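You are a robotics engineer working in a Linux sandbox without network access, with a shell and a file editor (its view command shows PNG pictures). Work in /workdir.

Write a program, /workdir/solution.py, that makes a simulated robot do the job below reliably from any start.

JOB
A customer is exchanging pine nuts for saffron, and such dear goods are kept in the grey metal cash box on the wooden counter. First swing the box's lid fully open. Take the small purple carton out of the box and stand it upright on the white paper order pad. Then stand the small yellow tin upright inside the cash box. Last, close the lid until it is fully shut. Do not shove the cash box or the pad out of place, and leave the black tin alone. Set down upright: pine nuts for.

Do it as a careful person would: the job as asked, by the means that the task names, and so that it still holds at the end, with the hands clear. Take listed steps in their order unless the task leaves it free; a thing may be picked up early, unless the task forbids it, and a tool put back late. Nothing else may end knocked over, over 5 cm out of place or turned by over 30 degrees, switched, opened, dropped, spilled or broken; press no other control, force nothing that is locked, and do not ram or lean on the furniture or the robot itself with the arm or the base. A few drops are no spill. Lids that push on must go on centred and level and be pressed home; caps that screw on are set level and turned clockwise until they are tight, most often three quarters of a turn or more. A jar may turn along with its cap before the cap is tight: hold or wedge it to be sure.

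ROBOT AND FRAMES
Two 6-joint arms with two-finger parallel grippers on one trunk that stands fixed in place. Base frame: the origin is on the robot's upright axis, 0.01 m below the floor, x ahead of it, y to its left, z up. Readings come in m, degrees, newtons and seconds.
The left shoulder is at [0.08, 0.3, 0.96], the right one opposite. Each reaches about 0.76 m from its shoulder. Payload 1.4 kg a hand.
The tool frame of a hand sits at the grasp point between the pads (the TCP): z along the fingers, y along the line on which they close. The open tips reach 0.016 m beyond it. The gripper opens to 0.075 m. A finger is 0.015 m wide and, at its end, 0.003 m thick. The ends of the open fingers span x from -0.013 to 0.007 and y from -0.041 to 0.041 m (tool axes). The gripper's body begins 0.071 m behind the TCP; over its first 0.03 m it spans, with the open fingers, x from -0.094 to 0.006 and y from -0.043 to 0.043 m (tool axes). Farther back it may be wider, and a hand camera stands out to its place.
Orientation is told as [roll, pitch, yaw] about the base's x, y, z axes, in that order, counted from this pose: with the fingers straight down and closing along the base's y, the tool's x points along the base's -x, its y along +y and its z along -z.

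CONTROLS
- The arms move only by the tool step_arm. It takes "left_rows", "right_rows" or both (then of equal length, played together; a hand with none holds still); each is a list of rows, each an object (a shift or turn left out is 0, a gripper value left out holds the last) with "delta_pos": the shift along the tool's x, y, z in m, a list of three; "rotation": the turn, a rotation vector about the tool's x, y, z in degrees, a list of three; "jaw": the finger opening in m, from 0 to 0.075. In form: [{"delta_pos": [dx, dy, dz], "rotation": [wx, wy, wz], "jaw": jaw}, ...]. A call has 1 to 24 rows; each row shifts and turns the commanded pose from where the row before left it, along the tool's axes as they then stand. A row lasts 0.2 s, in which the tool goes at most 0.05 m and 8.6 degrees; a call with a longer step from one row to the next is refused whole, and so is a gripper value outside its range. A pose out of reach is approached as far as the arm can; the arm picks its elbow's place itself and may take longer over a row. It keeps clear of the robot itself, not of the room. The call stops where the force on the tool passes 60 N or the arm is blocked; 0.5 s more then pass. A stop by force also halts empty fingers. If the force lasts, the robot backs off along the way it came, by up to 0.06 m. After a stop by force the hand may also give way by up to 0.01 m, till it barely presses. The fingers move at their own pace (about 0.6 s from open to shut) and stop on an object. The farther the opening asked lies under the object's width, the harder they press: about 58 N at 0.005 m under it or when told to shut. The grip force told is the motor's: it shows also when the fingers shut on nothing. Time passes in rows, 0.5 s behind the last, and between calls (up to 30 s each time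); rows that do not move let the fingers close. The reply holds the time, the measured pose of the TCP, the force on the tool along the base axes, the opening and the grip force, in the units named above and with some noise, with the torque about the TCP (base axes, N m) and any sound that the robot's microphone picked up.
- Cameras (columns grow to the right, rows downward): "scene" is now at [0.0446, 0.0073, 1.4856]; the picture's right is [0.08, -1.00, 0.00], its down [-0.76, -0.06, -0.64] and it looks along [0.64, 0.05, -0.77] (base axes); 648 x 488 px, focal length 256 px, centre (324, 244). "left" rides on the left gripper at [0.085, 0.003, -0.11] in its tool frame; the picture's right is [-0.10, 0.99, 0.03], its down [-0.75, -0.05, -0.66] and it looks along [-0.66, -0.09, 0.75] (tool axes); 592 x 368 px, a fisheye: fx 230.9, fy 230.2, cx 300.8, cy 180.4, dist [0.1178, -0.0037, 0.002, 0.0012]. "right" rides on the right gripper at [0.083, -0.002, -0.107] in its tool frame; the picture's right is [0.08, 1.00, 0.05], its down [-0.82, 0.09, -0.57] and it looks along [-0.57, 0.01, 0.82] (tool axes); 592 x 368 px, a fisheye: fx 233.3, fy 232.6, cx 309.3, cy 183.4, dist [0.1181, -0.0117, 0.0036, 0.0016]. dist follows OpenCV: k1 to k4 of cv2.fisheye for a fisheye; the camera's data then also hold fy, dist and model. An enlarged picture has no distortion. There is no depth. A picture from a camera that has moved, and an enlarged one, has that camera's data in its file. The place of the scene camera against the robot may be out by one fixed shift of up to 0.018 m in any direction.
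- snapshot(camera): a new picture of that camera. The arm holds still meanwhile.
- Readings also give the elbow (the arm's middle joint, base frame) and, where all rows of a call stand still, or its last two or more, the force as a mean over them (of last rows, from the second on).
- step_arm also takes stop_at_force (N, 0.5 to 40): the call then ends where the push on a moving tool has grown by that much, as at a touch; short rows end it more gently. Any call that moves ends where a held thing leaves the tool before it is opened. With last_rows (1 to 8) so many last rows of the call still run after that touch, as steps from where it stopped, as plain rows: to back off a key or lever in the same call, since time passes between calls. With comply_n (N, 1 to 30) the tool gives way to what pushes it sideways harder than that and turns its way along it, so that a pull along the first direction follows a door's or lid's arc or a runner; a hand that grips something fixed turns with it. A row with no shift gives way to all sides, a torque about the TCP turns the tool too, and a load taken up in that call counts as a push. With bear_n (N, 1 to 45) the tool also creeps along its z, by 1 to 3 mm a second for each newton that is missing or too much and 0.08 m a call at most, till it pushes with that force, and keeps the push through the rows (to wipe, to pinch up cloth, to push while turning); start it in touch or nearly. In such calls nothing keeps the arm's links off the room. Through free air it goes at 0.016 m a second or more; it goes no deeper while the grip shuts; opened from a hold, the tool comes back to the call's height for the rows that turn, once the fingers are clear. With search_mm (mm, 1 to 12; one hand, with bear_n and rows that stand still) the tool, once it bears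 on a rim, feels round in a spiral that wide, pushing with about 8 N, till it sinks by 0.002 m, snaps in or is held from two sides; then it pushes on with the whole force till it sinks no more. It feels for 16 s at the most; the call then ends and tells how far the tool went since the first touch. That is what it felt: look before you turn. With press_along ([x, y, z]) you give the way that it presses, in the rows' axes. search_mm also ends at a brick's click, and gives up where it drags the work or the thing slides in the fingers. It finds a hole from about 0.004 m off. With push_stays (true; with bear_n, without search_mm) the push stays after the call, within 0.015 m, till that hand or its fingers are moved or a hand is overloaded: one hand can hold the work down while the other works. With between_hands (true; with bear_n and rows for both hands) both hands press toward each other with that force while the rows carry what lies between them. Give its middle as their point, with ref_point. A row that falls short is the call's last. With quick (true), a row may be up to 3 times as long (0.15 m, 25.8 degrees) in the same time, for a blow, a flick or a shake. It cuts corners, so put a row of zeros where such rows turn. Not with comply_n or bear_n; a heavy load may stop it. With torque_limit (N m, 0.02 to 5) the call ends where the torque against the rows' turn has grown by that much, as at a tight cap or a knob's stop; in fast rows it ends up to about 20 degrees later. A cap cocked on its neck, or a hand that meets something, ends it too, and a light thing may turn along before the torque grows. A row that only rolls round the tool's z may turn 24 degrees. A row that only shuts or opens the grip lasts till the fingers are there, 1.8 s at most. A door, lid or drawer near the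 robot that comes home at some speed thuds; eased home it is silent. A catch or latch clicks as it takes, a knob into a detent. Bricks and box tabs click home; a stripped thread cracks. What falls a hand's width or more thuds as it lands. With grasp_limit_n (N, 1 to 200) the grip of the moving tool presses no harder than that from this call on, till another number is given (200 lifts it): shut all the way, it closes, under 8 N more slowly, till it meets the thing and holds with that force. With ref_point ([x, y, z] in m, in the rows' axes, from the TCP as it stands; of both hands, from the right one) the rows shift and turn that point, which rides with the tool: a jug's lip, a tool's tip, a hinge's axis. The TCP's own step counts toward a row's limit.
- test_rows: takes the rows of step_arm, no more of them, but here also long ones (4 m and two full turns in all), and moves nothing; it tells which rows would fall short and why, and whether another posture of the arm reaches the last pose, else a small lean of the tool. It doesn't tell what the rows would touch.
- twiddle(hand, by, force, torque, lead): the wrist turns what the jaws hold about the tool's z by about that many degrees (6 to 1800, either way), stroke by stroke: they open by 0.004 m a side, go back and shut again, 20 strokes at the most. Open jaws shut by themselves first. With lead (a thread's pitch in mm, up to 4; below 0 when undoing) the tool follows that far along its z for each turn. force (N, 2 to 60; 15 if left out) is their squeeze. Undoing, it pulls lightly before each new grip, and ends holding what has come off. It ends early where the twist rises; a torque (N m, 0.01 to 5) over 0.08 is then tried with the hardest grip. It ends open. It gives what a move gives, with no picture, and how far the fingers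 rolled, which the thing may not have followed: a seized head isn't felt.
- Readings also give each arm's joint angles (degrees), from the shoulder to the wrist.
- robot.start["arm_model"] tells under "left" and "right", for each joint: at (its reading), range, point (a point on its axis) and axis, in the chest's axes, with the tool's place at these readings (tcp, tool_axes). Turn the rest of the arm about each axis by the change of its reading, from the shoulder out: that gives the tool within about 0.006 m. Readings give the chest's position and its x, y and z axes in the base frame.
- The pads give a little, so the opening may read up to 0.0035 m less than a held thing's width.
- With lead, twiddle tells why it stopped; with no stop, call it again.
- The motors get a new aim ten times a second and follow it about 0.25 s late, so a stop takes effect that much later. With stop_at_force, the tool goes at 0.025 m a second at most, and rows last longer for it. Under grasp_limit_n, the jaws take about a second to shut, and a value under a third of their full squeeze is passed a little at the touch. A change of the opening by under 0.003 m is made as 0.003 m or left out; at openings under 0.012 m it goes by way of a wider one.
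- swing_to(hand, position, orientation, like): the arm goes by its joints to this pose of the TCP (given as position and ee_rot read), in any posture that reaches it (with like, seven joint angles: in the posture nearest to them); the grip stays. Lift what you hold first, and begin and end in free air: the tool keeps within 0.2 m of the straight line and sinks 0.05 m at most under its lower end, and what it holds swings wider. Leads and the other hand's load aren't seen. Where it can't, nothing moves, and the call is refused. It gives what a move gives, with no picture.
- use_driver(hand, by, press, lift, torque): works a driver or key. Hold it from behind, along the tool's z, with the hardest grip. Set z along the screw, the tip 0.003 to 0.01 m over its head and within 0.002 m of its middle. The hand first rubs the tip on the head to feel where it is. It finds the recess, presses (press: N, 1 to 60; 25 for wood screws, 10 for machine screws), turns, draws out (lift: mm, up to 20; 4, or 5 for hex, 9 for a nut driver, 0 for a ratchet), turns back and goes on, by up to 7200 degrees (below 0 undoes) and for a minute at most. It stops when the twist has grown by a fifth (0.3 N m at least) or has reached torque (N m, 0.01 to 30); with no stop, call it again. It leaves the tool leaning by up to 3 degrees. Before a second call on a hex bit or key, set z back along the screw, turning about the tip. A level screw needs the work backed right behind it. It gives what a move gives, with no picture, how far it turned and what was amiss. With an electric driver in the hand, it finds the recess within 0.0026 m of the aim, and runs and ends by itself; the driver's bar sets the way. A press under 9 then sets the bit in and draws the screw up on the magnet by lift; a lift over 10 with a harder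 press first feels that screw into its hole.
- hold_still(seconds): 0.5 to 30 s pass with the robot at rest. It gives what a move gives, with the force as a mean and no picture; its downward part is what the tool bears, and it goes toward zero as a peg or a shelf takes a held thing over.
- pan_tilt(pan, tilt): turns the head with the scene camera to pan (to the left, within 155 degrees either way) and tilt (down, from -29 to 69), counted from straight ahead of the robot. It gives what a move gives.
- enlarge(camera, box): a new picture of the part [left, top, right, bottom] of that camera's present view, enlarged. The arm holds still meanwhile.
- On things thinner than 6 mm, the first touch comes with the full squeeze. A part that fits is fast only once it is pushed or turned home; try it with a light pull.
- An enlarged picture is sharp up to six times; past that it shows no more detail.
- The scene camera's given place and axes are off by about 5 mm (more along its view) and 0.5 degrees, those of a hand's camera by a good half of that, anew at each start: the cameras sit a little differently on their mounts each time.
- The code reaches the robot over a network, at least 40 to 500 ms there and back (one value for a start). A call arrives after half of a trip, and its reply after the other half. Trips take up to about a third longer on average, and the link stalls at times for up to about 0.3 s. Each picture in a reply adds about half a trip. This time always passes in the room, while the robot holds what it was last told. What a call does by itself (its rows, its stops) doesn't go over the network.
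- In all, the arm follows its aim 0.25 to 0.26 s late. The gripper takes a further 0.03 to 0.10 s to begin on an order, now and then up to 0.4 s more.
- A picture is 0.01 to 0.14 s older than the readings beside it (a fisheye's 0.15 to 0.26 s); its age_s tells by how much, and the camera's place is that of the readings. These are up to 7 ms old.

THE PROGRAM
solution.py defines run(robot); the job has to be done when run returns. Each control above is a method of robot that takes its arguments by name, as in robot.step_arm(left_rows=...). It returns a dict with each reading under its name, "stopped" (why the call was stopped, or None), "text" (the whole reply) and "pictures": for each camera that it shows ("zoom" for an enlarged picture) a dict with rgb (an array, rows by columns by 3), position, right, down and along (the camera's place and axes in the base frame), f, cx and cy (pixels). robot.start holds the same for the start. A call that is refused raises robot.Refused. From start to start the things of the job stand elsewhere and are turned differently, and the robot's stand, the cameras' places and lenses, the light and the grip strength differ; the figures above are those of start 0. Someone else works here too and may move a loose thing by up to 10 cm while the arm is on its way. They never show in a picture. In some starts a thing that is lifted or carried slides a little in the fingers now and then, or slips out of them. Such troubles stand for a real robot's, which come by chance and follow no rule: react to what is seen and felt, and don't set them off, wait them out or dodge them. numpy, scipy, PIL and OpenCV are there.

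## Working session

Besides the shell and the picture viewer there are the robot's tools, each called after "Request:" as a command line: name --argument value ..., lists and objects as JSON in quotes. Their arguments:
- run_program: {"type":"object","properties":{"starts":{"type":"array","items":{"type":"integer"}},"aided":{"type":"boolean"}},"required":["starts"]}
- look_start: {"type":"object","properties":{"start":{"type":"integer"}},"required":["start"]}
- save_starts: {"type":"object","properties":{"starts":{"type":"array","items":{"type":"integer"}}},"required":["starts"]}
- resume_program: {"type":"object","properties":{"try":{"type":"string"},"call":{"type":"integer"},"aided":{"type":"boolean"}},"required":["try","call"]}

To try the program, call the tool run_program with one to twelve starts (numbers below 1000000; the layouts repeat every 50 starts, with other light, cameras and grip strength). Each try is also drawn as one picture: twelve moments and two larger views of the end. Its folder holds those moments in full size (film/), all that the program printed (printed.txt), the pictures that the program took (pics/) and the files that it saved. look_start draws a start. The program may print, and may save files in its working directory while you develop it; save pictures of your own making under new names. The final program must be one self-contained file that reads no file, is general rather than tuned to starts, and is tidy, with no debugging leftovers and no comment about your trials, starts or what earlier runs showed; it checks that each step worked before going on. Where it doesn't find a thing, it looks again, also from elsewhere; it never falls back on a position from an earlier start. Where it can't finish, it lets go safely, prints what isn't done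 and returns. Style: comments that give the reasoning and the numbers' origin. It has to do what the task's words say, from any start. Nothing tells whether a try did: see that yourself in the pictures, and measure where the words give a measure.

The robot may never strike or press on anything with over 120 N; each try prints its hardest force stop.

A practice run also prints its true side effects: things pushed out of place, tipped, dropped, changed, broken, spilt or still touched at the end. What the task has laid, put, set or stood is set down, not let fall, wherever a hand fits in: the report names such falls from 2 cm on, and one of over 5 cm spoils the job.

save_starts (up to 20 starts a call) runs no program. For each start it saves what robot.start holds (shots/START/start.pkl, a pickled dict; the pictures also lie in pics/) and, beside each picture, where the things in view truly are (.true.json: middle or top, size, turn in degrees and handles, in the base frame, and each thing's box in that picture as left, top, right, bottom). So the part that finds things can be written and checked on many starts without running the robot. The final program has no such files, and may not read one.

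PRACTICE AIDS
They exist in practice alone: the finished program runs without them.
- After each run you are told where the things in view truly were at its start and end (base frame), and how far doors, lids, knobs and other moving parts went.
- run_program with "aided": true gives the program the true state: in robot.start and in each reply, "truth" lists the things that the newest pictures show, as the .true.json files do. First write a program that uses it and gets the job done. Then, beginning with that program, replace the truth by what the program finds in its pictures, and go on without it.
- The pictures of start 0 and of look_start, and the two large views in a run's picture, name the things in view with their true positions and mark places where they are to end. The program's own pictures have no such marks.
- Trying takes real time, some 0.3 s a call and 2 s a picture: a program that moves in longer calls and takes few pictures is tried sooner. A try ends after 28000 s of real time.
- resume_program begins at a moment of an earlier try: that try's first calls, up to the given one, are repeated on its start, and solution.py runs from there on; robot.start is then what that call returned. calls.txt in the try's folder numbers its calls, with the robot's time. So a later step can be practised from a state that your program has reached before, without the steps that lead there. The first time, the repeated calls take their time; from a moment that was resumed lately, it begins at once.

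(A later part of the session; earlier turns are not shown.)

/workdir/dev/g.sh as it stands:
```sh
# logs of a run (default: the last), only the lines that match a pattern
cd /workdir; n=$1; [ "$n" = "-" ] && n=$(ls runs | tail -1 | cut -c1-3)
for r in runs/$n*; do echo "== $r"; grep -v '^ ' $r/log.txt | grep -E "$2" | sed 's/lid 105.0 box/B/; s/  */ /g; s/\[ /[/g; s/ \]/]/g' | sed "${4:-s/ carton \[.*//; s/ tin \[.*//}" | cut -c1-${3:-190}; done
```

Request:
run_program --starts '[50,53,57,58,59,60,61,62,64,65,66,79]' --aided true

```text
start 50: the program ran to its end; ended at 370 s after 310 calls; force stops 0; side effects: none; picture: runs/052_start50/film.png
truly, at the start (base frame, m): cash box lid middle [0.509, 0.063, 0.988], turned to -0.0 degrees (shut 0.0, open 105.0); saffron carton middle [0.491, 0.065, 0.944], turned 82.0 degrees; order pad middle [0.626, -0.152, 0.914], turned 174.0 degrees; pine nut tin middle [0.506, -0.137, 0.939], turned -167.0 degrees; pepper tin middle [0.435, -0.318, 0.939], turned 79.0 degrees; cash box middle [0.511, 0.063, 0.937], turned -98.0 degrees; cash register void key middle [0.656, -0.343, 1.078], slid to -0.0 (shut 0.0, open 0.004); cash register drawer release key middle [0.662, -0.395, 1.078], slid to -0.0 (shut 0.0, open 0.004); cash register drawer middle [0.683, -0.491, 0.944], slid to 0.0 (shut 0.0, open 0.24); cash register bag key middle [0.706, -0.337, 1.078], slid to -0.0 (shut 0.0, open 0.004)
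truly, at the end (base frame, m): cash box lid middle [0.517, 0.06, 0.988], turned to -0.0 degrees (shut 0.0, open 105.0); saffron carton middle [0.614, -0.148, 0.948], turned 123.0 degrees; order pad middle [0.626, -0.152, 0.914], turned 174.0 degrees; pine nut tin middle [0.493, 0.038, 0.943], turned 177.0 degrees; cash box top [0.52, 0.06, 0.914], turned -95.0 degrees; pepper tin middle [0.435, -0.318, 0.939], turned 79.0 degrees; cash register drawer release key middle [0.662, -0.395, 1.078], slid to -0.0 (shut 0.0, open 0.004); cash register void key middle [0.656, -0.343, 1.078], slid to -0.0 (shut 0.0, open 0.004); cash register total key middle [0.675, -0.498, 1.078], slid to -0.0 (shut 0.0, open 0.004); cash register juice key middle [0.712, -0.388, 1.078], slid to -0.0 (shut 0.0, open 0.004); cash register bag key middle [0.706, -0.337, 1.078], slid to -0.0 (shut 0.0, open 0.004); cash register chestnuts key middle [0.718, -0.44, 1.078], slid to -0.0 (shut 0.0, open 0.004); cash register drawer middle [0.683, -0.491, 0.944], slid to 0.0 (shut 0.0, open 0.24)
truly, parts that move: cash box lid turns from 0 (shut) to 105 (open) degrees: -0 at the start, -0 to 105 on the way, -0 at the end; cash register void key slides from 0 (shut) to 4 (open) mm: -0 at the start, -0 to -0 on the way, -0 at the end; cash register drawer release key slides from 0 (shut) to 4 (open) mm: -0 at the start, -0 to -0 on the way, -0 at the end; cash register drawer slides from 0 (shut) to 240 (open) mm: 0 at the start, 0 to 0 on the way, 0 at the end; cash register bag key slides from 0 (shut) to 4 (open) mm: -0 at the start, -0 to -0 on the way, -0 at the end; cash register juice key slides from 0 (shut) to 4 (open) mm: -0 at the start, -0 to -0 on the way, -0 at the end; cash register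 total key slides from 0 (shut) to 4 (open) mm: -0 at the start, -0 to -0 on the way, -0 at the end; cash register chestnuts key slides from 0 (shut) to 4 (open) mm: -0 at the start, -0 to -0 on the way, -0 at the end

start 53: the program ran to its end; ended at 328 s after 220 calls; force stops 0; side effects: none; picture: runs/052_start53/film.png
truly, at the start (base frame, m): cash box lid middle [0.505, 0.123, 0.969], turned to -0.0 degrees (shut 0.0, open 105.0); saffron carton middle [0.488, 0.122, 0.928], turned 91.0 degrees; order pad middle [0.597, -0.168, 0.899], turned -45.0 degrees; pine nut tin middle [0.432, -0.118, 0.924], turned 15.0 degrees; pepper tin middle [0.387, -0.269, 0.924], turned 87.0 degrees; cash box middle [0.507, 0.123, 0.921], turned -89.0 degrees; cash register drawer middle [0.627, -0.498, 0.93], slid to 0.0 (shut 0.0, open 0.24); cash register void key middle [0.615, -0.348, 1.064], slid to -0.0 (shut 0.0, open 0.004); cash register drawer release key middle [0.616, -0.4, 1.064], slid to -0.0 (shut 0.0, open 0.004); cash register total key middle [0.619, -0.504, 1.064], slid to -0.0 (shut 0.0, open 0.004); cash register bag key middle [0.665, -0.347, 1.064], slid to -0.0 (shut 0.0, open 0.004); cash register juice key middle [0.666, -0.399, 1.064], slid to -0.0 (shut 0.0, open 0.004); cash register chestnuts key middle [0.667, -0.451, 1.064], slid to -0.0 (shut 0.0, open 0.004); cash register parsley key middle [0.669, -0.502, 1.064], slid to -0.0 (shut 0.0, open 0.004)
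truly, at the end (base frame, m): cash box lid middle [0.507, 0.123, 0.969], turned to -0.0 degrees (shut 0.0, open 105.0); saffron carton middle [0.599, -0.156, 0.933], turned 107.0 degrees; order pad middle [0.597, -0.168, 0.899], turned -45.0 degrees; pine nut tin middle [0.509, 0.12, 0.928], turned 60.0 degrees; cash box top [0.509, 0.123, 0.899], turned -88.0 degrees; pepper tin middle [0.387, -0.269, 0.924], turned 87.0 degrees; cash register drawer release key middle [0.616, -0.4, 1.064], slid to -0.0 (shut 0.0, open 0.004); cash register void key middle [0.615, -0.348, 1.064], slid to -0.0 (shut 0.0, open 0.004); cash register total key middle [0.619, -0.504, 1.064], slid to -0.0 (shut 0.0, open 0.004); cash register juice key middle [0.666, -0.399, 1.064], slid to -0.0 (shut 0.0, open 0.004); cash register chestnuts key middle [0.667, -0.451, 1.064], slid to -0.0 (shut 0.0, open 0.004); cash register bag key middle [0.665, -0.347, 1.064], slid to -0.0 (shut 0.0, open 0.004); cash register parsley key middle [0.669, -0.502, 1.064], slid to -0.0 (shut 0.0, open 0.004); cash register drawer middle [0.627, -0.498, 0.93], slid to 0.0 (shut 0.0, open 0.24); cash register wine key middle [0.716, -0.397, 1.064], slid to -0.0 (shut 0.0, open 0.004); cash register oil key middle [0.717, -0.449, 1.064], slid to -0.0 (shut 0.0, open 0.004)
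truly, parts that move: cash box lid turns from 0 (shut) to 105 (open) degrees: -0 at the start, -0 to 105 on the way, -0 at the end; cash register drawer slides from 0 (shut) to 240 (open) mm: 0 at the start, 0 to 0 on the way, 0 at the end; cash register void key slides from 0 (shut) to 4 (open) mm: -0 at the start, -0 to -0 on the way, -0 at the end; cash register drawer release key slides from 0 (shut) to 4 (open) mm: -0 at the start, -0 to -0 on the way, -0 at the end; cash register total key slides from 0 (shut) to 4 (open) mm: -0 at the start, -0 to -0 on the way, -0 at the end; cash register bag key slides from 0 (shut) to 4 (open) mm: -0 at the start, -0 to -0 on the way, -0 at the end; cash register juice key slides from 0 (shut) to 4 (open) mm: -0 at the start, -0 to -0 on the way, -0 at the end; cash register chestnuts key slides from 0 (shut) to 4 (open) mm: -0 at the start, -0 to -0 on the way, -0 at the end

start 57: the program ran to its end; ended at 684 s after 636 calls; force stops 0; side effects: none; picture: runs/052_start57/film.png
truly, at the start (base frame, m): cash box lid middle [0.581, 0.03, 0.965], turned to -0.0 degrees (shut 0.0, open 105.0); saffron carton middle [0.565, 0.028, 0.926], turned 95.0 degrees; order pad middle [0.631, -0.208, 0.896], turned 97.0 degrees; pine nut tin middle [0.529, -0.283, 0.921], turned -80.0 degrees; pepper tin middle [0.439, -0.346, 0.921], turned 68.0 degrees; cash box middle [0.584, 0.03, 0.917], turned -85.0 degrees; cash register void key middle [0.671, -0.401, 1.061], slid to -0.0 (shut 0.0, open 0.004); cash register drawer release key middle [0.672, -0.453, 1.061], slid to -0.0 (shut 0.0, open 0.004)
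truly, at the end (base frame, m): cash box lid middle [0.563, 0.037, 0.965], turned to -0.0 degrees (shut 0.0, open 105.0); saffron carton middle [0.598, -0.212, 0.93], turned -2.0 degrees; order pad middle [0.632, -0.208, 0.896], turned 97.0 degrees; pine nut tin middle [0.566, 0.015, 0.925], turned -78.0 degrees; cash box top [0.565, 0.038, 0.896], turned -83.0 degrees; pepper tin middle [0.439, -0.346, 0.921], turned 68.0 degrees; cash register void key middle [0.671, -0.401, 1.061], slid to -0.0 (shut 0.0, open 0.004); cash register drawer release key middle [0.672, -0.453, 1.061], slid to -0.0 (shut 0.0, open 0.004); cash register total key middle [0.674, -0.557, 1.061], slid to -0.0 (shut 0.0, open 0.004); cash register bag key middle [0.721, -0.4, 1.061], slid to -0.0 (shut 0.0, open 0.004); cash register juice key middle [0.722, -0.452, 1.061], slid to -0.0 (shut 0.0, open 0.004); cash register chestnuts key middle [0.723, -0.504, 1.061], slid to -0.0 (shut 0.0, open 0.004)
truly, parts that move: cash box lid turns from 0 (shut) to 105 (open) degrees: -0 at the start, -0 to 105 on the way, -0 at the end; cash register void key slides from 0 (shut) to 4 (open) mm: -0 at the start, -0 to -0 on the way, -0 at the end; cash register drawer release key slides from 0 (shut) to 4 (open) mm: -0 at the start, -0 to -0 on the way, -0 at the end; cash register bag key slides from 0 (shut) to 4 (open) mm: -0 at the start, -0 to -0 on the way, -0 at the end; cash register total key slides from 0 (shut) to 4 (open) mm: -0 at the start, -0 to -0 on the way, -0 at the end; cash register juice key slides from 0 (shut) to 4 (open) mm: -0 at the start, -0 to -0 on the way, -0 at the end; cash register granita key slides from 0 (shut) to 4 (open) mm: -0 at the start, -0 to -0 on the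 way, -0 at the end; cash register wine key slides from 0 (shut) to 4 (open) mm: -0 at the start, -0 to -0 on the way, -0 at the end

start 58: the program ran to its end; ended at 295 s after 208 calls; force stops 0; side effects: none; picture: runs/052_start58/film.png
truly, at the start (base frame, m): cash box lid middle [0.539, 0.045, 0.985], turned to -0.0 degrees (shut 0.0, open 105.0); saffron carton middle [0.52, 0.043, 0.938], turned 99.0 degrees; order pad middle [0.562, -0.25, 0.909], turned 101.0 degrees; pine nut tin middle [0.47, -0.231, 0.934], turned -113.0 degrees; pepper tin middle [0.371, -0.344, 0.934], turned 78.0 degrees; cash box middle [0.541, 0.046, 0.933], turned -81.0 degrees; cash register drawer release key middle [0.603, -0.475, 1.073], slid to -0.0 (shut 0.0, open 0.004); cash register void key middle [0.605, -0.423, 1.073], slid to -0.0 (shut 0.0, open 0.004); cash register total key middle [0.6, -0.579, 1.073], slid to -0.0 (shut 0.0, open 0.004); cash register drawer middle [0.608, -0.573, 0.939], slid to 0.0 (shut 0.0, open 0.24); cash register juice key middle [0.653, -0.477, 1.073], slid to -0.0 (shut 0.0, open 0.004); cash register chestnuts key middle [0.651, -0.529, 1.073], slid to -0.0 (shut 0.0, open 0.004); cash register bag key middle [0.655, -0.425, 1.073], slid to -0.0 (shut 0.0, open 0.004); cash register parsley key middle [0.65, -0.581, 1.073], slid to -0.0 (shut 0.0, open 0.004)
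truly, at the end (base frame, m): cash box lid middle [0.556, 0.048, 0.985], turned to -0.0 degrees (shut 0.0, open 105.0); saffron carton middle [0.568, -0.253, 0.942], turned 120.0 degrees; order pad middle [0.562, -0.25, 0.909], turned 101.0 degrees; pine nut tin middle [0.535, 0.052, 0.938], turned -114.0 degrees; pepper tin middle [0.371, -0.344, 0.934], turned 78.0 degrees; cash register void key middle [0.605, -0.423, 1.073], slid to -0.0 (shut 0.0, open 0.004); cash register drawer release key middle [0.603, -0.475, 1.073], slid to -0.0 (shut 0.0, open 0.004); cash register total key middle [0.6, -0.579, 1.073], slid to -0.0 (shut 0.0, open 0.004); cash register bag key middle [0.655, -0.425, 1.073], slid to -0.0 (shut 0.0, open 0.004); cash register juice key middle [0.653, -0.477, 1.073], slid to -0.0 (shut 0.0, open 0.004); cash register chestnuts key middle [0.651, -0.529, 1.073], slid to -0.0 (shut 0.0, open 0.004); cash register drawer middle [0.608, -0.573, 0.939], slid to 0.0 (shut 0.0, open 0.24); cash register parsley key middle [0.65, -0.581, 1.073], slid to -0.0 (shut 0.0, open 0.004); cash register granita key middle [0.705, -0.426, 1.073], slid to -0.0 (shut 0.0, open 0.004); cash register wine key middle [0.703, -0.478, 1.073], slid to -0.0 (shut 0.0, open 0.004); cash register oil key middle [0.701, -0.53, 1.073], slid to -0.0 (shut 0.0, open 0.004)
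truly, parts that move: cash box lid turns from 0 (shut) to 105 (open) degrees: -0 at the start, -0 to 105 on the way, -0 at the end; cash register drawer release key slides from 0 (shut) to 4 (open) mm: -0 at the start, -0 to -0 on the way, -0 at the end; cash register void key slides from 0 (shut) to 4 (open) mm: -0 at the start, -0 to -0 on the way, -0 at the end; cash register total key slides from 0 (shut) to 4 (open) mm: -0 at the start, -0 to -0 on the way, -0 at the end; cash register drawer slides from 0 (shut) to 240 (open) mm: 0 at the start, 0 to 0 on the way, 0 at the end; cash register juice key slides from 0 (shut) to 4 (open) mm: -0 at the start, -0 to -0 on the way, -0 at the end; cash register chestnuts key slides from 0 (shut) to 4 (open) mm: -0 at the start, -0 to -0 on the way, -0 at the end; cash register bag key slides from 0 (shut) to 4 (open) mm: -0 at the start, -0 to -0 on the way, -0 at the end

start 59: the program ran to its end; ended at 288 s after 275 calls; force stops 0; side effects: none; picture: runs/052_start59/film.png
truly, at the start (base frame, m): cash box lid middle [0.569, -0.012, 0.987], turned to -0.0 degrees (shut 0.0, open 105.0); saffron carton middle [0.55, -0.008, 0.94], turned 78.0 degrees; order pad middle [0.604, -0.312, 0.91], turned -43.0 degrees; pine nut tin middle [0.379, -0.145, 0.936], turned -16.0 degrees; pepper tin middle [0.388, -0.39, 0.936], turned 93.0 degrees; cash box middle [0.571, -0.012, 0.934], turned -102.0 degrees; cash register void key middle [0.611, -0.491, 1.074], slid to -0.0 (shut 0.0, open 0.004)
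truly, at the end (base frame, m): cash box lid middle [0.605, -0.018, 0.987], turned to -0.0 degrees (shut 0.0, open 105.0); saffron carton middle [0.585, -0.015, 0.94], turned 84.0 degrees; order pad middle [0.604, -0.312, 0.91], turned -43.0 degrees; pine nut tin middle [0.379, -0.145, 0.936], turned -16.0 degrees; pepper tin middle [0.388, -0.39, 0.936], turned 93.0 degrees; cash register void key middle [0.611, -0.491, 1.074], slid to -0.0 (shut 0.0, open 0.004); cash register drawer release key middle [0.605, -0.543, 1.074], slid to -0.0 (shut 0.0, open 0.004); cash register total key middle [0.594, -0.646, 1.074], slid to -0.0 (shut 0.0, open 0.004); cash register bag key middle [0.661, -0.497, 1.074], slid to -0.0 (shut 0.0, open 0.004); cash register juice key middle [0.655, -0.548, 1.074], slid to -0.0 (shut 0.0, open 0.004); cash register chestnuts key middle [0.65, -0.6, 1.074], slid to -0.0 (shut 0.0, open 0.004); cash register drawer middle [0.603, -0.641, 0.94], slid to 0.0 (shut 0.0, open 0.24); cash register parsley key middle [0.644, -0.652, 1.074], slid to -0.0 (shut 0.0, open 0.004); cash register granita key middle [0.71, -0.502, 1.074], slid to -0.0 (shut 0.0, open 0.004); cash register wine key middle [0.705, -0.554, 1.074], slid to -0.0 (shut 0.0, open 0.004)
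truly, parts that move: cash box lid turns from 0 (shut) to 105 (open) degrees: -0 at the start, -0 to -0 on the way, -0 at the end; cash register void key slides from 0 (shut) to 4 (open) mm: -0 at the start, -0 to -0 on the way, -0 at the end; cash register drawer release key slides from 0 (shut) to 4 (open) mm: -0 at the start, -0 to -0 on the way, -0 at the end; cash register total key slides from 0 (shut) to 4 (open) mm: -0 at the start, -0 to -0 on the way, -0 at the end; cash register bag key slides from 0 (shut) to 4 (open) mm: -0 at the start, -0 to -0 on the way, -0 at the end; cash register juice key slides from 0 (shut) to 4 (open) mm: -0 at the start, -0 to -0 on the way, -0 at the end; cash register chestnuts key slides from 0 (shut) to 4 (open) mm: -0 at the start, -0 to -0 on the way, -0 at the end; cash register drawer slides from 0 (shut) to 240 (open) mm: 0 at the start, 0 to 0 on the way, 0 at the end
Failure('another try would shove the cash box out of place')

start 60: the program ran to its end; ended at 385 s after 388 calls; force stops 0; side effects: none; picture: runs/052_start60/film.png
truly, at the start (base frame, m): cash box lid middle [0.551, 0.044, 0.977], turned to -0.0 degrees (shut 0.0, open 105.0); saffron carton middle [0.533, 0.047, 0.931], turned 80.0 degrees; order pad middle [0.553, -0.229, 0.9], turned 89.0 degrees; pine nut tin middle [0.4, -0.175, 0.925], turned 51.0 degrees; pepper tin middle [0.39, -0.324, 0.925], turned 107.0 degrees; cash register drawer release key middle [0.61, -0.446, 1.065], slid to -0.0 (shut 0.0, open 0.004); cash box middle [0.553, 0.043, 0.924], turned -100.0 degrees; cash register void key middle [0.612, -0.394, 1.065], slid to -0.0 (shut 0.0, open 0.004); cash register total key middle [0.606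, -0.55, 1.065], slid to -0.0 (shut 0.0, open 0.004); cash register drawer middle [0.615, -0.544, 0.93], slid to 0.0 (shut 0.0, open 0.24); cash register juice key middle [0.66, -0.448, 1.065], slid to -0.0 (shut 0.0, open 0.004); cash register chestnuts key middle [0.658, -0.5, 1.065], slid to -0.0 (shut 0.0, open 0.004); cash register bag key middle [0.662, -0.396, 1.065], slid to -0.0 (shut 0.0, open 0.004); cash register parsley key middle [0.656, -0.552, 1.065], slid to -0.0 (shut 0.0, open 0.004)
truly, at the end (base frame, m): cash box lid middle [0.593, 0.037, 0.977], turned to -0.0 degrees (shut 0.0, open 105.0); order pad middle [0.553, -0.229, 0.9], turned 89.0 degrees; pine nut tin middle [0.4, -0.175, 0.925], turned 51.0 degrees; pepper tin middle [0.39, -0.324, 0.925], turned 107.0 degrees; cash register drawer release key middle [0.61, -0.446, 1.065], slid to -0.0 (shut 0.0, open 0.004); cash register void key middle [0.612, -0.394, 1.065], slid to -0.0 (shut 0.0, open 0.004); cash register total key middle [0.606, -0.55, 1.065], slid to -0.0 (shut 0.0, open 0.004); cash register juice key middle [0.66, -0.448, 1.065], slid to -0.0 (shut 0.0, open 0.004); cash register bag key middle [0.662, -0.396, 1.065], slid to -0.0 (shut 0.0, open 0.004); cash register chestnuts key middle [0.658, -0.5, 1.065], slid to -0.0 (shut 0.0, open 0.004); cash register parsley key middle [0.656, -0.552, 1.065], slid to -0.0 (shut 0.0, open 0.004); cash register drawer middle [0.615, -0.544, 0.93], slid to 0.0 (shut 0.0, open 0.24); cash register wine key middle [0.71, -0.45, 1.065], slid to -0.0 (shut 0.0, open 0.004); cash register granita key middle [0.712, -0.398, 1.065], slid to -0.0 (shut 0.0, open 0.004); cash register oil key middle [0.708, -0.502, 1.065], slid to -0.0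 (shut 0.0, open 0.004); cash register delivery key middle [0.706, -0.554, 1.065], slid to -0.0 (shut 0.0, open 0.004)
truly, parts that move: cash box lid turns from 0 (shut) to 105 (open) degrees: -0 at the start, -0 to -0 on the way, -0 at the end; cash register drawer release key slides from 0 (shut) to 4 (open) mm: -0 at the start, -0 to -0 on the way, -0 at the end; cash register void key slides from 0 (shut) to 4 (open) mm: -0 at the start, -0 to -0 on the way, -0 at the end; cash register total key slides from 0 (shut) to 4 (open) mm: -0 at the start, -0 to -0 on the way, -0 at the end; cash register drawer slides from 0 (shut) to 240 (open) mm: 0 at the start, 0 to 0 on the way, 0 at the end; cash register juice key slides from 0 (shut) to 4 (open) mm: -0 at the start, -0 to -0 on the way, -0 at the end; cash register chestnuts key slides from 0 (shut) to 4 (open) mm: -0 at the start, -0 to -0 on the way, -0 at the end; cash register bag key slides from 0 (shut) to 4 (open) mm: -0 at the start, -0 to -0 on the way, -0 at the end
Failure('another try would shove the cash box out of place')

start 61: the program ran to its end; ended at 468 s after 252 calls; force stops 0; side effects: none; picture: runs/052_start61/film.png
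truly, at the start (base frame, m): cash box lid middle [0.621, 0.177, 0.982], turned to -0.0 degrees (shut 0.0, open 105.0); saffron carton middle [0.603, 0.179, 0.937], turned 83.0 degrees; order pad middle [0.663, -0.184, 0.908], turned -173.0 degrees; pine nut tin middle [0.568, -0.043, 0.933], turned 41.0 degrees; pepper tin middle [0.515, -0.209, 0.933], turned 91.0 degrees; cash box middle [0.624, 0.177, 0.931], turned -97.0 degrees; cash register drawer middle [0.752, -0.435, 0.938], slid to 0.0 (shut 0.0, open 0.24); cash register void key middle [0.739, -0.286, 1.072], slid to -0.0 (shut 0.0, open 0.004); cash register drawer release key middle [0.74, -0.338, 1.072], slid to -0.0 (shut 0.0, open 0.004); cash register total key middle [0.744, -0.442, 1.072], slid to -0.0 (shut 0.0, open 0.004); cash register bag key middle [0.789, -0.284, 1.072], slid to -0.0 (shut 0.0, open 0.004); cash register juice key middle [0.79, -0.336, 1.072], slid to -0.0 (shut 0.0, open 0.004); cash register chestnuts key middle [0.792, -0.388, 1.072], slid to -0.0 (shut 0.0, open 0.004)
truly, at the end (base frame, m): cash box lid middle [0.764, 0.163, 1.042], turned to 105.0 degrees (shut 0.0, open 105.0); saffron carton middle [0.661, -0.19, 0.941], turned 62.0 degrees; order pad middle [0.663, -0.184, 0.908], turned -173.0 degrees; pine nut tin middle [0.568, -0.043, 0.933], turned 41.0 degrees; cash box top [0.631, 0.175, 0.908], turned -95.0 degrees; pepper tin middle [0.515, -0.209, 0.933], turned 91.0 degrees
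truly, parts that move: cash box lid turns from 0 (shut) to 105 (open) degrees: -0 at the start, -0 to 105 on the way, 105 at the end; cash register drawer slides from 0 (shut) to 240 (open) mm: 0 at the start, 0 to 0 on the way, 0 at the end; cash register void key slides from 0 (shut) to 4 (open) mm: -0 at the start, -0 to -0 on the way, -0 at the end; cash register drawer release key slides from 0 (shut) to 4 (open) mm: -0 at the start, -0 to -0 on the way, -0 at the end; cash register total key slides from 0 (shut) to 4 (open) mm: -0 at the start, -0 to -0 on the way, -0 at the end; cash register bag key slides from 0 (shut) to 4 (open) mm: -0 at the start, -0 to -0 on the way, -0 at the end; cash register juice key slides from 0 (shut) to 4 (open) mm: -0 at the start, -0 to -0 on the way, -0 at the end; cash register chestnuts key slides from 0 (shut) to 4 (open) mm: -0 at the start, -0 to -0 on the way, -0 at the end
Failure('the yellow tin does not get to its place')

start 62: the program ran to its end; ended at 305 s after 223 calls; force stops 0; side effects: none; picture: runs/052_start62/film.png
truly, at the start (base frame, m): cash box lid middle [0.562, -0.016, 0.975], turned to -0.0 degrees (shut 0.0, open 105.0); saffron carton middle [0.545, -0.014, 0.936], turned 82.0 degrees; order pad middle [0.547, -0.308, 0.906], turned 96.0 degrees; pine nut tin middle [0.412, -0.235, 0.931], turned 105.0 degrees; pepper tin middle [0.395, -0.377, 0.931], turned 99.0 degrees; cash register drawer release key middle [0.6, -0.515, 1.07], slid to -0.0 (shut 0.0, open 0.004); cash register void key middle [0.605, -0.463, 1.07], slid to -0.0 (shut 0.0, open 0.004); cash register total key middle [0.589, -0.618, 1.07], slid to -0.0 (shut 0.0, open 0.004); cash register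 drawer middle [0.598, -0.613, 0.936], slid to 0.0 (shut 0.0, open 0.24); cash register juice key middle [0.65, -0.52, 1.07], slid to -0.0 (shut 0.0, open 0.004); cash register bag key middle [0.655, -0.468, 1.07], slid to -0.0 (shut 0.0, open 0.004); cash register chestnuts key middle [0.644, -0.572, 1.07], slid to -0.0 (shut 0.0, open 0.004); cash box middle [0.564, -0.017, 0.927], turned -98.0 degrees; cash register parsley key middle [0.639, -0.624, 1.07], slid to -0.0 (shut 0.0, open 0.004)
truly, at the end (base frame, m): cash box lid middle [0.695, -0.035, 1.03], turned to 105.0 degrees (shut 0.0, open 105.0); saffron carton middle [0.559, -0.309, 0.94], turned 90.0 degrees; order pad middle [0.551, -0.309, 0.906], turned 97.0 degrees; pine nut tin middle [0.459, -0.174, 0.931], turned 97.0 degrees; cash box top [0.571, -0.02, 0.905], turned -97.0 degrees; pepper tin middle [0.395, -0.377, 0.931], turned 99.0 degrees; cash register void key middle [0.605, -0.463, 1.07], slid to -0.0 (shut 0.0, open 0.004); cash register drawer release key middle [0.6, -0.515, 1.07], slid to -0.0 (shut 0.0, open 0.004); cash register total key middle [0.589, -0.618, 1.07], slid to -0.0 (shut 0.0, open 0.004); cash register bag key middle [0.655, -0.468, 1.07], slid to -0.0 (shut 0.0, open 0.004); cash register juice key middle [0.65, -0.52, 1.07], slid to -0.0 (shut 0.0, open 0.004); cash register chestnuts key middle [0.644, -0.572, 1.07], slid to -0.0 (shut 0.0, open 0.004); cash register drawer middle [0.598, -0.613, 0.936], slid to 0.0 (shut 0.0, open 0.24); cash register parsley key middle [0.639, -0.624, 1.07], slid to -0.0 (shut 0.0, open 0.004); cash register granita key middle [0.705, -0.474, 1.07], slid to -0.0 (shut 0.0, open 0.004); cash register wine key middle [0.699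, -0.525, 1.07], slid to -0.0 (shut 0.0, open 0.004)
truly, parts that move: cash box lid turns from 0 (shut) to 105 (open) degrees: -0 at the start, -0 to 105 on the way, 105 at the end; cash register drawer release key slides from 0 (shut) to 4 (open) mm: -0 at the start, -0 to -0 on the way, -0 at the end; cash register void key slides from 0 (shut) to 4 (open) mm: -0 at the start, -0 to -0 on the way, -0 at the end; cash register total key slides from 0 (shut) to 4 (open) mm: -0 at the start, -0 to -0 on the way, -0 at the end; cash register drawer slides from 0 (shut) to 240 (open) mm: 0 at the start, 0 to 0 on the way, 0 at the end; cash register juice key slides from 0 (shut) to 4 (open) mm: -0 at the start, -0 to -0 on the way, -0 at the end; cash register bag key slides from 0 (shut) to 4 (open) mm: -0 at the start, -0 to -0 on the way, -0 at the end; cash register chestnuts key slides from 0 (shut) to 4 (open) mm: -0 at the start, -0 to -0 on the way, -0 at the end
Failure('the yellow tin does not get to its place')

start 64: the program ran to its end; ended at 316 s after 343 calls; force stops 0; side effects: none; picture: runs/052_start64/film.png
truly, at the start (base frame, m): cash box lid middle [0.555, -0.036, 0.979], turned to -0.0 degrees (shut 0.0, open 105.0); saffron carton middle [0.536, -0.038, 0.931], turned 95.0 degrees; order pad middle [0.632, -0.275, 0.902], turned 98.0 degrees; pine nut tin middle [0.487, -0.267, 0.928], turned -156.0 degrees; pepper tin middle [0.393, -0.384, 0.928], turned 119.0 degrees; cash box middle [0.558, -0.036, 0.926], turned -85.0 degrees; cash register void key middle [0.616, -0.449, 1.066], slid to -0.0 (shut 0.0, open 0.004); cash register drawer release key middle [0.613, -0.501, 1.066], slid to -0.0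 (shut 0.0, open 0.004)
truly, at the end (base frame, m): cash box lid middle [0.603, -0.031, 0.979], turned to -0.0 degrees (shut 0.0, open 105.0); saffron carton middle [0.662, 0.023, 0.931], turned 96.0 degrees; order pad middle [0.632, -0.275, 0.902], turned 98.0 degrees; pine nut tin middle [0.487, -0.267, 0.928], turned -156.0 degrees; pepper tin middle [0.393, -0.384, 0.928], turned 119.0 degrees; cash register void key middle [0.616, -0.449, 1.066], slid to -0.0 (shut 0.0, open 0.004); cash register drawer release key middle [0.613, -0.501, 1.066], slid to -0.0 (shut 0.0, open 0.004); cash register total key middle [0.607, -0.605, 1.066], slid to -0.0 (shut 0.0, open 0.004); cash register bag key middle [0.666, -0.452, 1.066], slid to -0.0 (shut 0.0, open 0.004); cash register juice key middle [0.663, -0.504, 1.066], slid to -0.0 (shut 0.0, open 0.004); cash register chestnuts key middle [0.66, -0.556, 1.066], slid to -0.0 (shut 0.0, open 0.004); cash register parsley key middle [0.657, -0.608, 1.066], slid to -0.0 (shut 0.0, open 0.004); cash register drawer middle [0.616, -0.599, 0.932], slid to 0.0 (shut 0.0, open 0.24); cash register granita key middle [0.716, -0.455, 1.066], slid to -0.0 (shut 0.0, open 0.004); cash register wine key middle [0.713, -0.507, 1.066], slid to -0.0 (shut 0.0, open 0.004)
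truly, parts that move: cash box lid turns from 0 (shut) to 105 (open) degrees: -0 at the start, -0 to -0 on the way, -0 at the end; cash register void key slides from 0 (shut) to 4 (open) mm: -0 at the start, -0 to -0 on the way, -0 at the end; cash register drawer release key slides from 0 (shut) to 4 (open) mm: -0 at the start, -0 to -0 on the way, -0 at the end; cash register bag key slides from 0 (shut) to 4 (open) mm: -0 at the start, -0 to -0 on the way, -0 at the end; cash register total key slides from 0 (shut) to 4 (open) mm: -0 at the start, -0 to -0 on the way, -0 at the end; cash register juice key slides from 0 (shut) to 4 (open) mm: -0 at the start, -0 to -0 on the way, -0 at the end; cash register chestnuts key slides from 0 (shut) to 4 (open) mm: -0 at the start, -0 to -0 on the way, -0 at the end; cash register drawer slides from 0 (shut) to 240 (open) mm: 0 at the start, 0 to 0 on the way, 0 at the end
Failure('another try would shove the cash box out of place')

start 65: the program ran to its end; ended at 559 s after 487 calls; force stops 0; side effects: none; picture: runs/052_start65/film.png
truly, at the start (base frame, m): cash box lid middle [0.49, 0.125, 0.976], turned to -0.0 degrees (shut 0.0, open 105.0); saffron carton middle [0.472, 0.125, 0.934], turned 89.0 degrees; order pad middle [0.599, -0.167, 0.904], turned -144.0 degrees; pine nut tin middle [0.432, -0.126, 0.931], turned -48.0 degrees; pepper tin middle [0.408, -0.267, 0.931], turned 105.0 degrees; cash box middle [0.492, 0.125, 0.927], turned -91.0 degrees; cash register drawer middle [0.648, -0.487, 0.934], slid to 0.0 (shut 0.0, open 0.24); cash register void key middle [0.627, -0.338, 1.069], slid to -0.0 (shut 0.0, open 0.004); cash register drawer release key middle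 [0.631, -0.39, 1.069], slid to -0.0 (shut 0.0, open 0.004); cash register total key middle [0.64, -0.494, 1.069], slid to -0.0 (shut 0.0, open 0.004); cash register bag key middle [0.676, -0.334, 1.069], slid to -0.0 (shut 0.0, open 0.004); cash register juice key middle [0.681, -0.386, 1.069], slid to -0.0 (shut 0.0, open 0.004); cash register chestnuts key middle [0.685, -0.437, 1.069], slid to -0.0 (shut 0.0, open 0.004)
truly, at the end (base frame, m): cash box lid middle [0.455, 0.123, 0.976], turned to -0.0 degrees (shut 0.0, open 105.0); order pad middle [0.599, -0.167, 0.904], turned -144.0 degrees; pine nut tin middle [0.432, -0.126, 0.931], turned -48.0 degrees; pepper tin middle [0.408, -0.267, 0.931], turned 105.0 degrees; cash register drawer release key middle [0.631, -0.39, 1.069], slid to -0.0 (shut 0.0, open 0.004); cash register void key middle [0.627, -0.338, 1.069], slid to -0.0 (shut 0.0, open 0.004); cash register total key middle [0.64, -0.494, 1.069], slid to -0.0 (shut 0.0, open 0.004); cash box middle [0.458, 0.123, 0.927], turned -88.0 degrees; cash register juice key middle [0.681, -0.386, 1.069], slid to -0.0 (shut 0.0, open 0.004); cash register chestnuts key middle [0.685, -0.437, 1.069], slid to -0.0 (shut 0.0, open 0.004); cash register bag key middle [0.676, -0.334, 1.069], slid to -0.0 (shut 0.0, open 0.004); cash register drawer middle [0.648, -0.487, 0.934], slid to 0.0 (shut 0.0, open 0.24); cash register parsley key middle [0.69, -0.489, 1.069], slid to -0.0 (shut 0.0, open 0.004)
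truly, parts that move: cash box lid turns from 0 (shut) to 105 (open) degrees: -0 at the start, -0 to -0 on the way, -0 at the end; cash register drawer slides from 0 (shut) to 240 (open) mm: 0 at the start, 0 to 0 on the way, 0 at the end; cash register void key slides from 0 (shut) to 4 (open) mm: -0 at the start, -0 to -0 on the way, -0 at the end; cash register drawer release key slides from 0 (shut) to 4 (open) mm: -0 at the start, -0 to -0 on the way, -0 at the end; cash register total key slides from 0 (shut) to 4 (open) mm: -0 at the start, -0 to -0 on the way, -0 at the end; cash register bag key slides from 0 (shut) to 4 (open) mm: -0 at the start, -0 to -0 on the way, -0 at the end; cash register juice key slides from 0 (shut) to 4 (open) mm: -0 at the start, -0 to -0 on the way, -0 at the end; cash register chestnuts key slides from 0 (shut) to 4 (open) mm: -0 at the start, -0 to -0 on the way, -0 at the end
Failure('the lid does not come up')

start 66: the program ran to its end; ended at 360 s after 265 calls; force stops 0; side effects: none; picture: runs/052_start66/film.png
truly, at the start (base frame, m): cash box lid middle [0.548, -0.015, 0.98], turned to -0.0 degrees (shut 0.0, open 105.0); saffron carton middle [0.53, -0.013, 0.938], turned 83.0 degrees; order pad middle [0.636, -0.28, 0.909], turned -109.0 degrees; pine nut tin middle [0.487, -0.195, 0.933], turned -74.0 degrees; pepper tin middle [0.411, -0.385, 0.933], turned 100.0 degrees; cash box middle [0.55, -0.016, 0.931], turned -97.0 degrees; cash register void key middle [0.658, -0.41, 1.073], slid to -0.0 (shut 0.0, open 0.004); cash register drawer release key middle [0.655, -0.462, 1.073], slid to -0.0 (shut 0.0, open 0.004); cash register drawer middle [0.658, -0.56, 0.939],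 slid to 0.0 (shut 0.0, open 0.24)
truly, at the end (base frame, m): cash box lid middle [0.551, -0.017, 0.98], turned to -0.0 degrees (shut 0.0, open 105.0); saffron carton middle [0.65, -0.295, 0.942], turned 91.0 degrees; order pad middle [0.636, -0.28, 0.909], turned -109.0 degrees; pine nut tin middle [0.512, -0.034, 0.937], turned -149.0 degrees; cash box top [0.553, -0.017, 0.909], turned -96.0 degrees; pepper tin middle [0.411, -0.385, 0.933], turned 100.0 degrees; cash register drawer release key middle [0.655, -0.462, 1.073], slid to -0.0 (shut 0.0, open 0.004); cash register void key middle [0.658, -0.41, 1.073], slid to -0.0 (shut 0.0, open 0.004); cash register total key middle [0.649, -0.566, 1.073], slid to -0.0 (shut 0.0, open 0.004); cash register juice key middle [0.705, -0.465, 1.073], slid to -0.0 (shut 0.0, open 0.004); cash register chestnuts key middle [0.702, -0.517, 1.073], slid to -0.0 (shut 0.0, open 0.004); cash register bag key middle [0.708, -0.413, 1.073], slid to -0.0 (shut 0.0, open 0.004); cash register drawer middle [0.658, -0.56, 0.939], slid to 0.0 (shut 0.0, open 0.24); cash register parsley key middle [0.699, -0.569, 1.073], slid to -0.0 (shut 0.0, open 0.004)
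truly, parts that move: cash box lid turns from 0 (shut) to 105 (open) degrees: -0 at the start, -0 to 105 on the way, -0 at the end; cash register void key slides from 0 (shut) to 4 (open) mm: -0 at the start, -0 to -0 on the way, -0 at the end; cash register drawer release key slides from 0 (shut) to 4 (open) mm: -0 at the start, -0 to -0 on the way, -0 at the end; cash register drawer slides from 0 (shut) to 240 (open) mm: 0 at the start, 0 to 0 on the way, 0 at the end; cash register bag key slides from 0 (shut) to 4 (open) mm: -0 at the start, -0 to -0 on the way, -0 at the end; cash register total key slides from 0 (shut) to 4 (open) mm: -0 at the start, -0 to -0 on the way, -0 at the end; cash register juice key slides from 0 (shut) to 4 (open) mm: -0 at the start, -0 to -0 on the way, -0 at the end; cash register chestnuts key slides from 0 (shut) to 4 (open) mm: -0 at the start, -0 to -0 on the way, -0 at the end

start 79: the program ran to its end; ended at 357 s after 328 calls; force stops 0; side effects: none; picture: runs/052_start79/film.png
truly, at the start (base frame, m): cash box lid middle [0.661, 0.1, 0.983], turned to -0.0 degrees (shut 0.0, open 105.0); saffron carton middle [0.642, 0.097, 0.934], turned 98.0 degrees; order pad middle [0.701, -0.21, 0.905], turned 107.0 degrees; pine nut tin middle [0.512, 0.019, 0.932], turned 47.0 degrees; pepper tin middle [0.493, -0.274, 0.932], turned 136.0 degrees; cash box middle [0.664, 0.101, 0.929], turned -82.0 degrees; cash register void key middle [0.703, -0.373, 1.07], slid to -0.0 (shut 0.0, open 0.004); cash register drawer middle [0.694, -0.523, 0.935], slid to 0.0 (shut 0.0, open 0.24); cash register drawer release key middle [0.697, -0.425, 1.07], slid to -0.0 (shut 0.0, open 0.004)
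truly, at the end (base frame, m): cash box lid middle [0.7, 0.106, 0.983], turned to -0.0 degrees (shut 0.0, open 105.0); saffron carton middle [0.76, 0.15, 0.934], turned 98.0 degrees; order pad middle [0.701, -0.21, 0.905], turned 107.0 degrees; pine nut tin middle [0.518, -0.091, 0.932], turned 46.0 degrees; pepper tin middle [0.493, -0.274, 0.932], turned 136.0 degrees; cash register total key middle [0.685, -0.528, 1.07], slid to -0.0 (shut 0.0, open 0.004); cash register drawer release key middle [0.697, -0.425, 1.07], slid to -0.0 (shut 0.0, open 0.004); cash register void key middle [0.703, -0.373, 1.07], slid to -0.0 (shut 0.0, open 0.004)
truly, parts that move: cash box lid turns from 0 (shut) to 105 (open) degrees: -0 at the start, -0 to -0 on the way, -0 at the end; cash register void key slides from 0 (shut) to 4 (open) mm: -0 at the start, -0 to -0 on the way, -0 at the end; cash register drawer slides from 0 (shut) to 240 (open) mm: 0 at the start, 0 to 0 on the way, 0 at the end; cash register drawer release key slides from 0 (shut) to 4 (open) mm: -0 at the start, -0 to -0 on the way, -0 at the end; cash register total key slides from 0 (shut) to 4 (open) mm: -0 at the start, -0 to -0 on the way, -0 at the end; cash register bag key slides from 0 (shut) to 4 (open) mm: -0 at the start, -0 to -0 on the way, -0 at the end; cash register juice key slides from 0 (shut) to 4 (open) mm: -0 at the start, -0 to -0 on the way, -0 at the end; cash register granita key slides from 0 (shut) to 4 (open) mm: -0 at the start, -0 to -0 on the way, -0 at the end
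Failure('another try would shove the cash box out of place')
```

```bash
cd /workdir && sh dev/g.sh 052 'FLICK|Fail' 130
```

```text
== runs/052_start50
#57 FLICK 0.125 10 [-6.6 0.9 -28.1] || lid 0.0 box 12,-2 y1 t30
#118 FLICK 0.137 11 [-5.6 -0.6 0.] || lid 38.5 box 7,-7 y4 t0
== runs/052_start53
#69 FLICK 0.125 10 [-4.3 1.6 2.3] || lid 27.1 box 4,0 y1 t9
== runs/052_start57
#63 FLICK 0.125 10 [-5.7 0.3 -26.9] || lid 0.0 box 7,0 y-1 t29
#130 FLICK 0.137 11 [-1. -0. 9.2] || lid -0.0 box 0,3 y-2 t0
#201 FLICK 0.148 12 [-0.9 -1.7 2.2] || lid -0.0 box -11,5 y-5 t0
#279 FLICK 0.148 12 [-1.9 -0.8 12.] || lid -0.0 box -20,5 y-4 t0
#357 FLICK 0.148 12 [-1.9 0.2 10.8] || lid -0.0 box -16,4 y-3 t0
#435 FLICK 0.148 12 [-5.4 -3. 6.] || lid 37.7 box -9,1 y-1 t0
== runs/052_start58
#63 FLICK 0.125 10 [-10.3 2.6 -20.7] || lid 27.8 box 12,5 y-3 t0
== runs/052_start59
#56 FLICK 0.125 10 [-6. 1. -3.3] || lid -0.0 box 9,0 y0 t0
#121 FLICK 0.137 11 [-1.5 -3.8 8.5] || lid -0.0 box 18,-3 y0 t0
#185 FLICK 0.148 12 [-2. -2.8 -3.4] || lid -0.0 box 28,-5 y0 t0
#254 FLICK 0.148 12 [-3.6 -3.7 3.7] || lid -0.0 box 37,-6 y0 t0
<run_path>.Failure: another try would shove the cash box out of place
== runs/052_start60
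#54 FLICK 0.125 10 [-3.6 -0.4 12.4] || lid -0.0 box 0,1 y-1 t0
#115 FLICK 0.137 11 [-5.7 -2.9 12.] || lid -0.0 box 2,2 y-1 t0
#178 FLICK 0.148 12 [-2.6 -1.9 7.8] || lid -0.0 box 13,-1 y-1 t0
#241 FLICK 0.148 12 [-7.1 -0.6 12.] || lid -0.0 box 20,-2 y0 t0
#306 FLICK 0.148 12 [-3.4 -1. -9.1] || lid -0.0 box 34,-5 y2 t0
#367 FLICK 0.148 12 [-6.9 -0.2 2.4] || lid -0.0 box 43,-6 y1 t0
<run_path>.Failure: another try would shove the cash box out of place
== runs/052_start61
#59 FLICK 0.125 10 [-5.3 -1.5 -9.2] || lid 31.4 box 7,-2 y2 t0
<run_path>.Failure: the yellow tin does not get to its place
== runs/052_start62
#52 FLICK 0.125 10 [-4.6 -0.2 -7.8] || lid 33.8 box 7,-3 y1 t0
<run_path>.Failure: the yellow tin does not get to its place
== runs/052_start64
#57 FLICK 0.125 10 [-11.9 -0.2 -51.8] || lid 0.0 box 18,2 y1 t18
#128 FLICK 0.137 11 [-9.6 1.5 -36.4] || lid 0.0 box 16,1 y0 t25
#190 FLICK 0.148 12 [-9.9 1.9 -27.4] || lid 0.0 box 14,2 y0 t30
#254 FLICK 0.148 12 [-0.7 0.5 7.2] || lid -0.0 box 31,4 y1 t0
#322 FLICK 0.148 12 [-1.719 0.835 0.467] || lid -0.0 box 47,6 y2 t0
<run_path>.Failure: another try would shove the cash box out of place
== runs/052_start65
#60 FLICK 0.125 10 [-7.3 0.8 -26.8] || lid 0.0 box 6,1 y1 t29
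#131 FLICK 0.137 11 [-5.1 -1.3 2.] || lid -0.0 box -19,0 y1 t0
#198 FLICK 0.148 12 [-0.8 -3.5 -1.8] || lid -0.0 box -34,-2 y2 t0
#265 FLICK 0.148 12 [-4.8 1.6 5.1] || lid -0.0 box -32,-2 y3 t0
#333 FLICK 0.148 12 [-5.6 2.7 4.4] || lid -0.0 box -33,-3 y3 t0
#401 FLICK 0.148 12 [-4.6 2.9 4.5] || lid -0.0 box -35,-2 y3 t0
#469 FLICK 0.148 12 [-6.6 2.9 5.5] || lid -0.0 box -34,-2 y3 t0
<run_path>.Failure: the lid does not come up
== runs/052_start66
#54 FLICK 0.125 10 [-3.4 -3.7 7.9] || lid -0.0 box 2,0 y0 t0
#116 FLICK 0.137 11 [-6.1 -2.9 -2.6] || lid 38.1 box 2,-1 y0 t0
== runs/052_start79
#96 FLICK 0.125 10 [-8.3 -1.1 -40.2] || lid 0.0 box 6,2 y0 t26
#147 FLICK 0.137 11 [-6.7 -1.1 -44.7] || lid 0.0 box 12,3 y0 t25
#198 FLICK 0.148 12 [1.3 -2.2 -4.2] || lid -0.0 box 22,1 y1 t0
#256 FLICK 0.148 12 [0.6 -2.1 -4.1] || lid -0.0 box 34,3 y1 t0
#311 FLICK 0.148 12 [-6.2 -2. -54.1] || lid 0.0 box 51,6 y1 t21
<run_path>.Failure: another try would shove the cash box out of place
```

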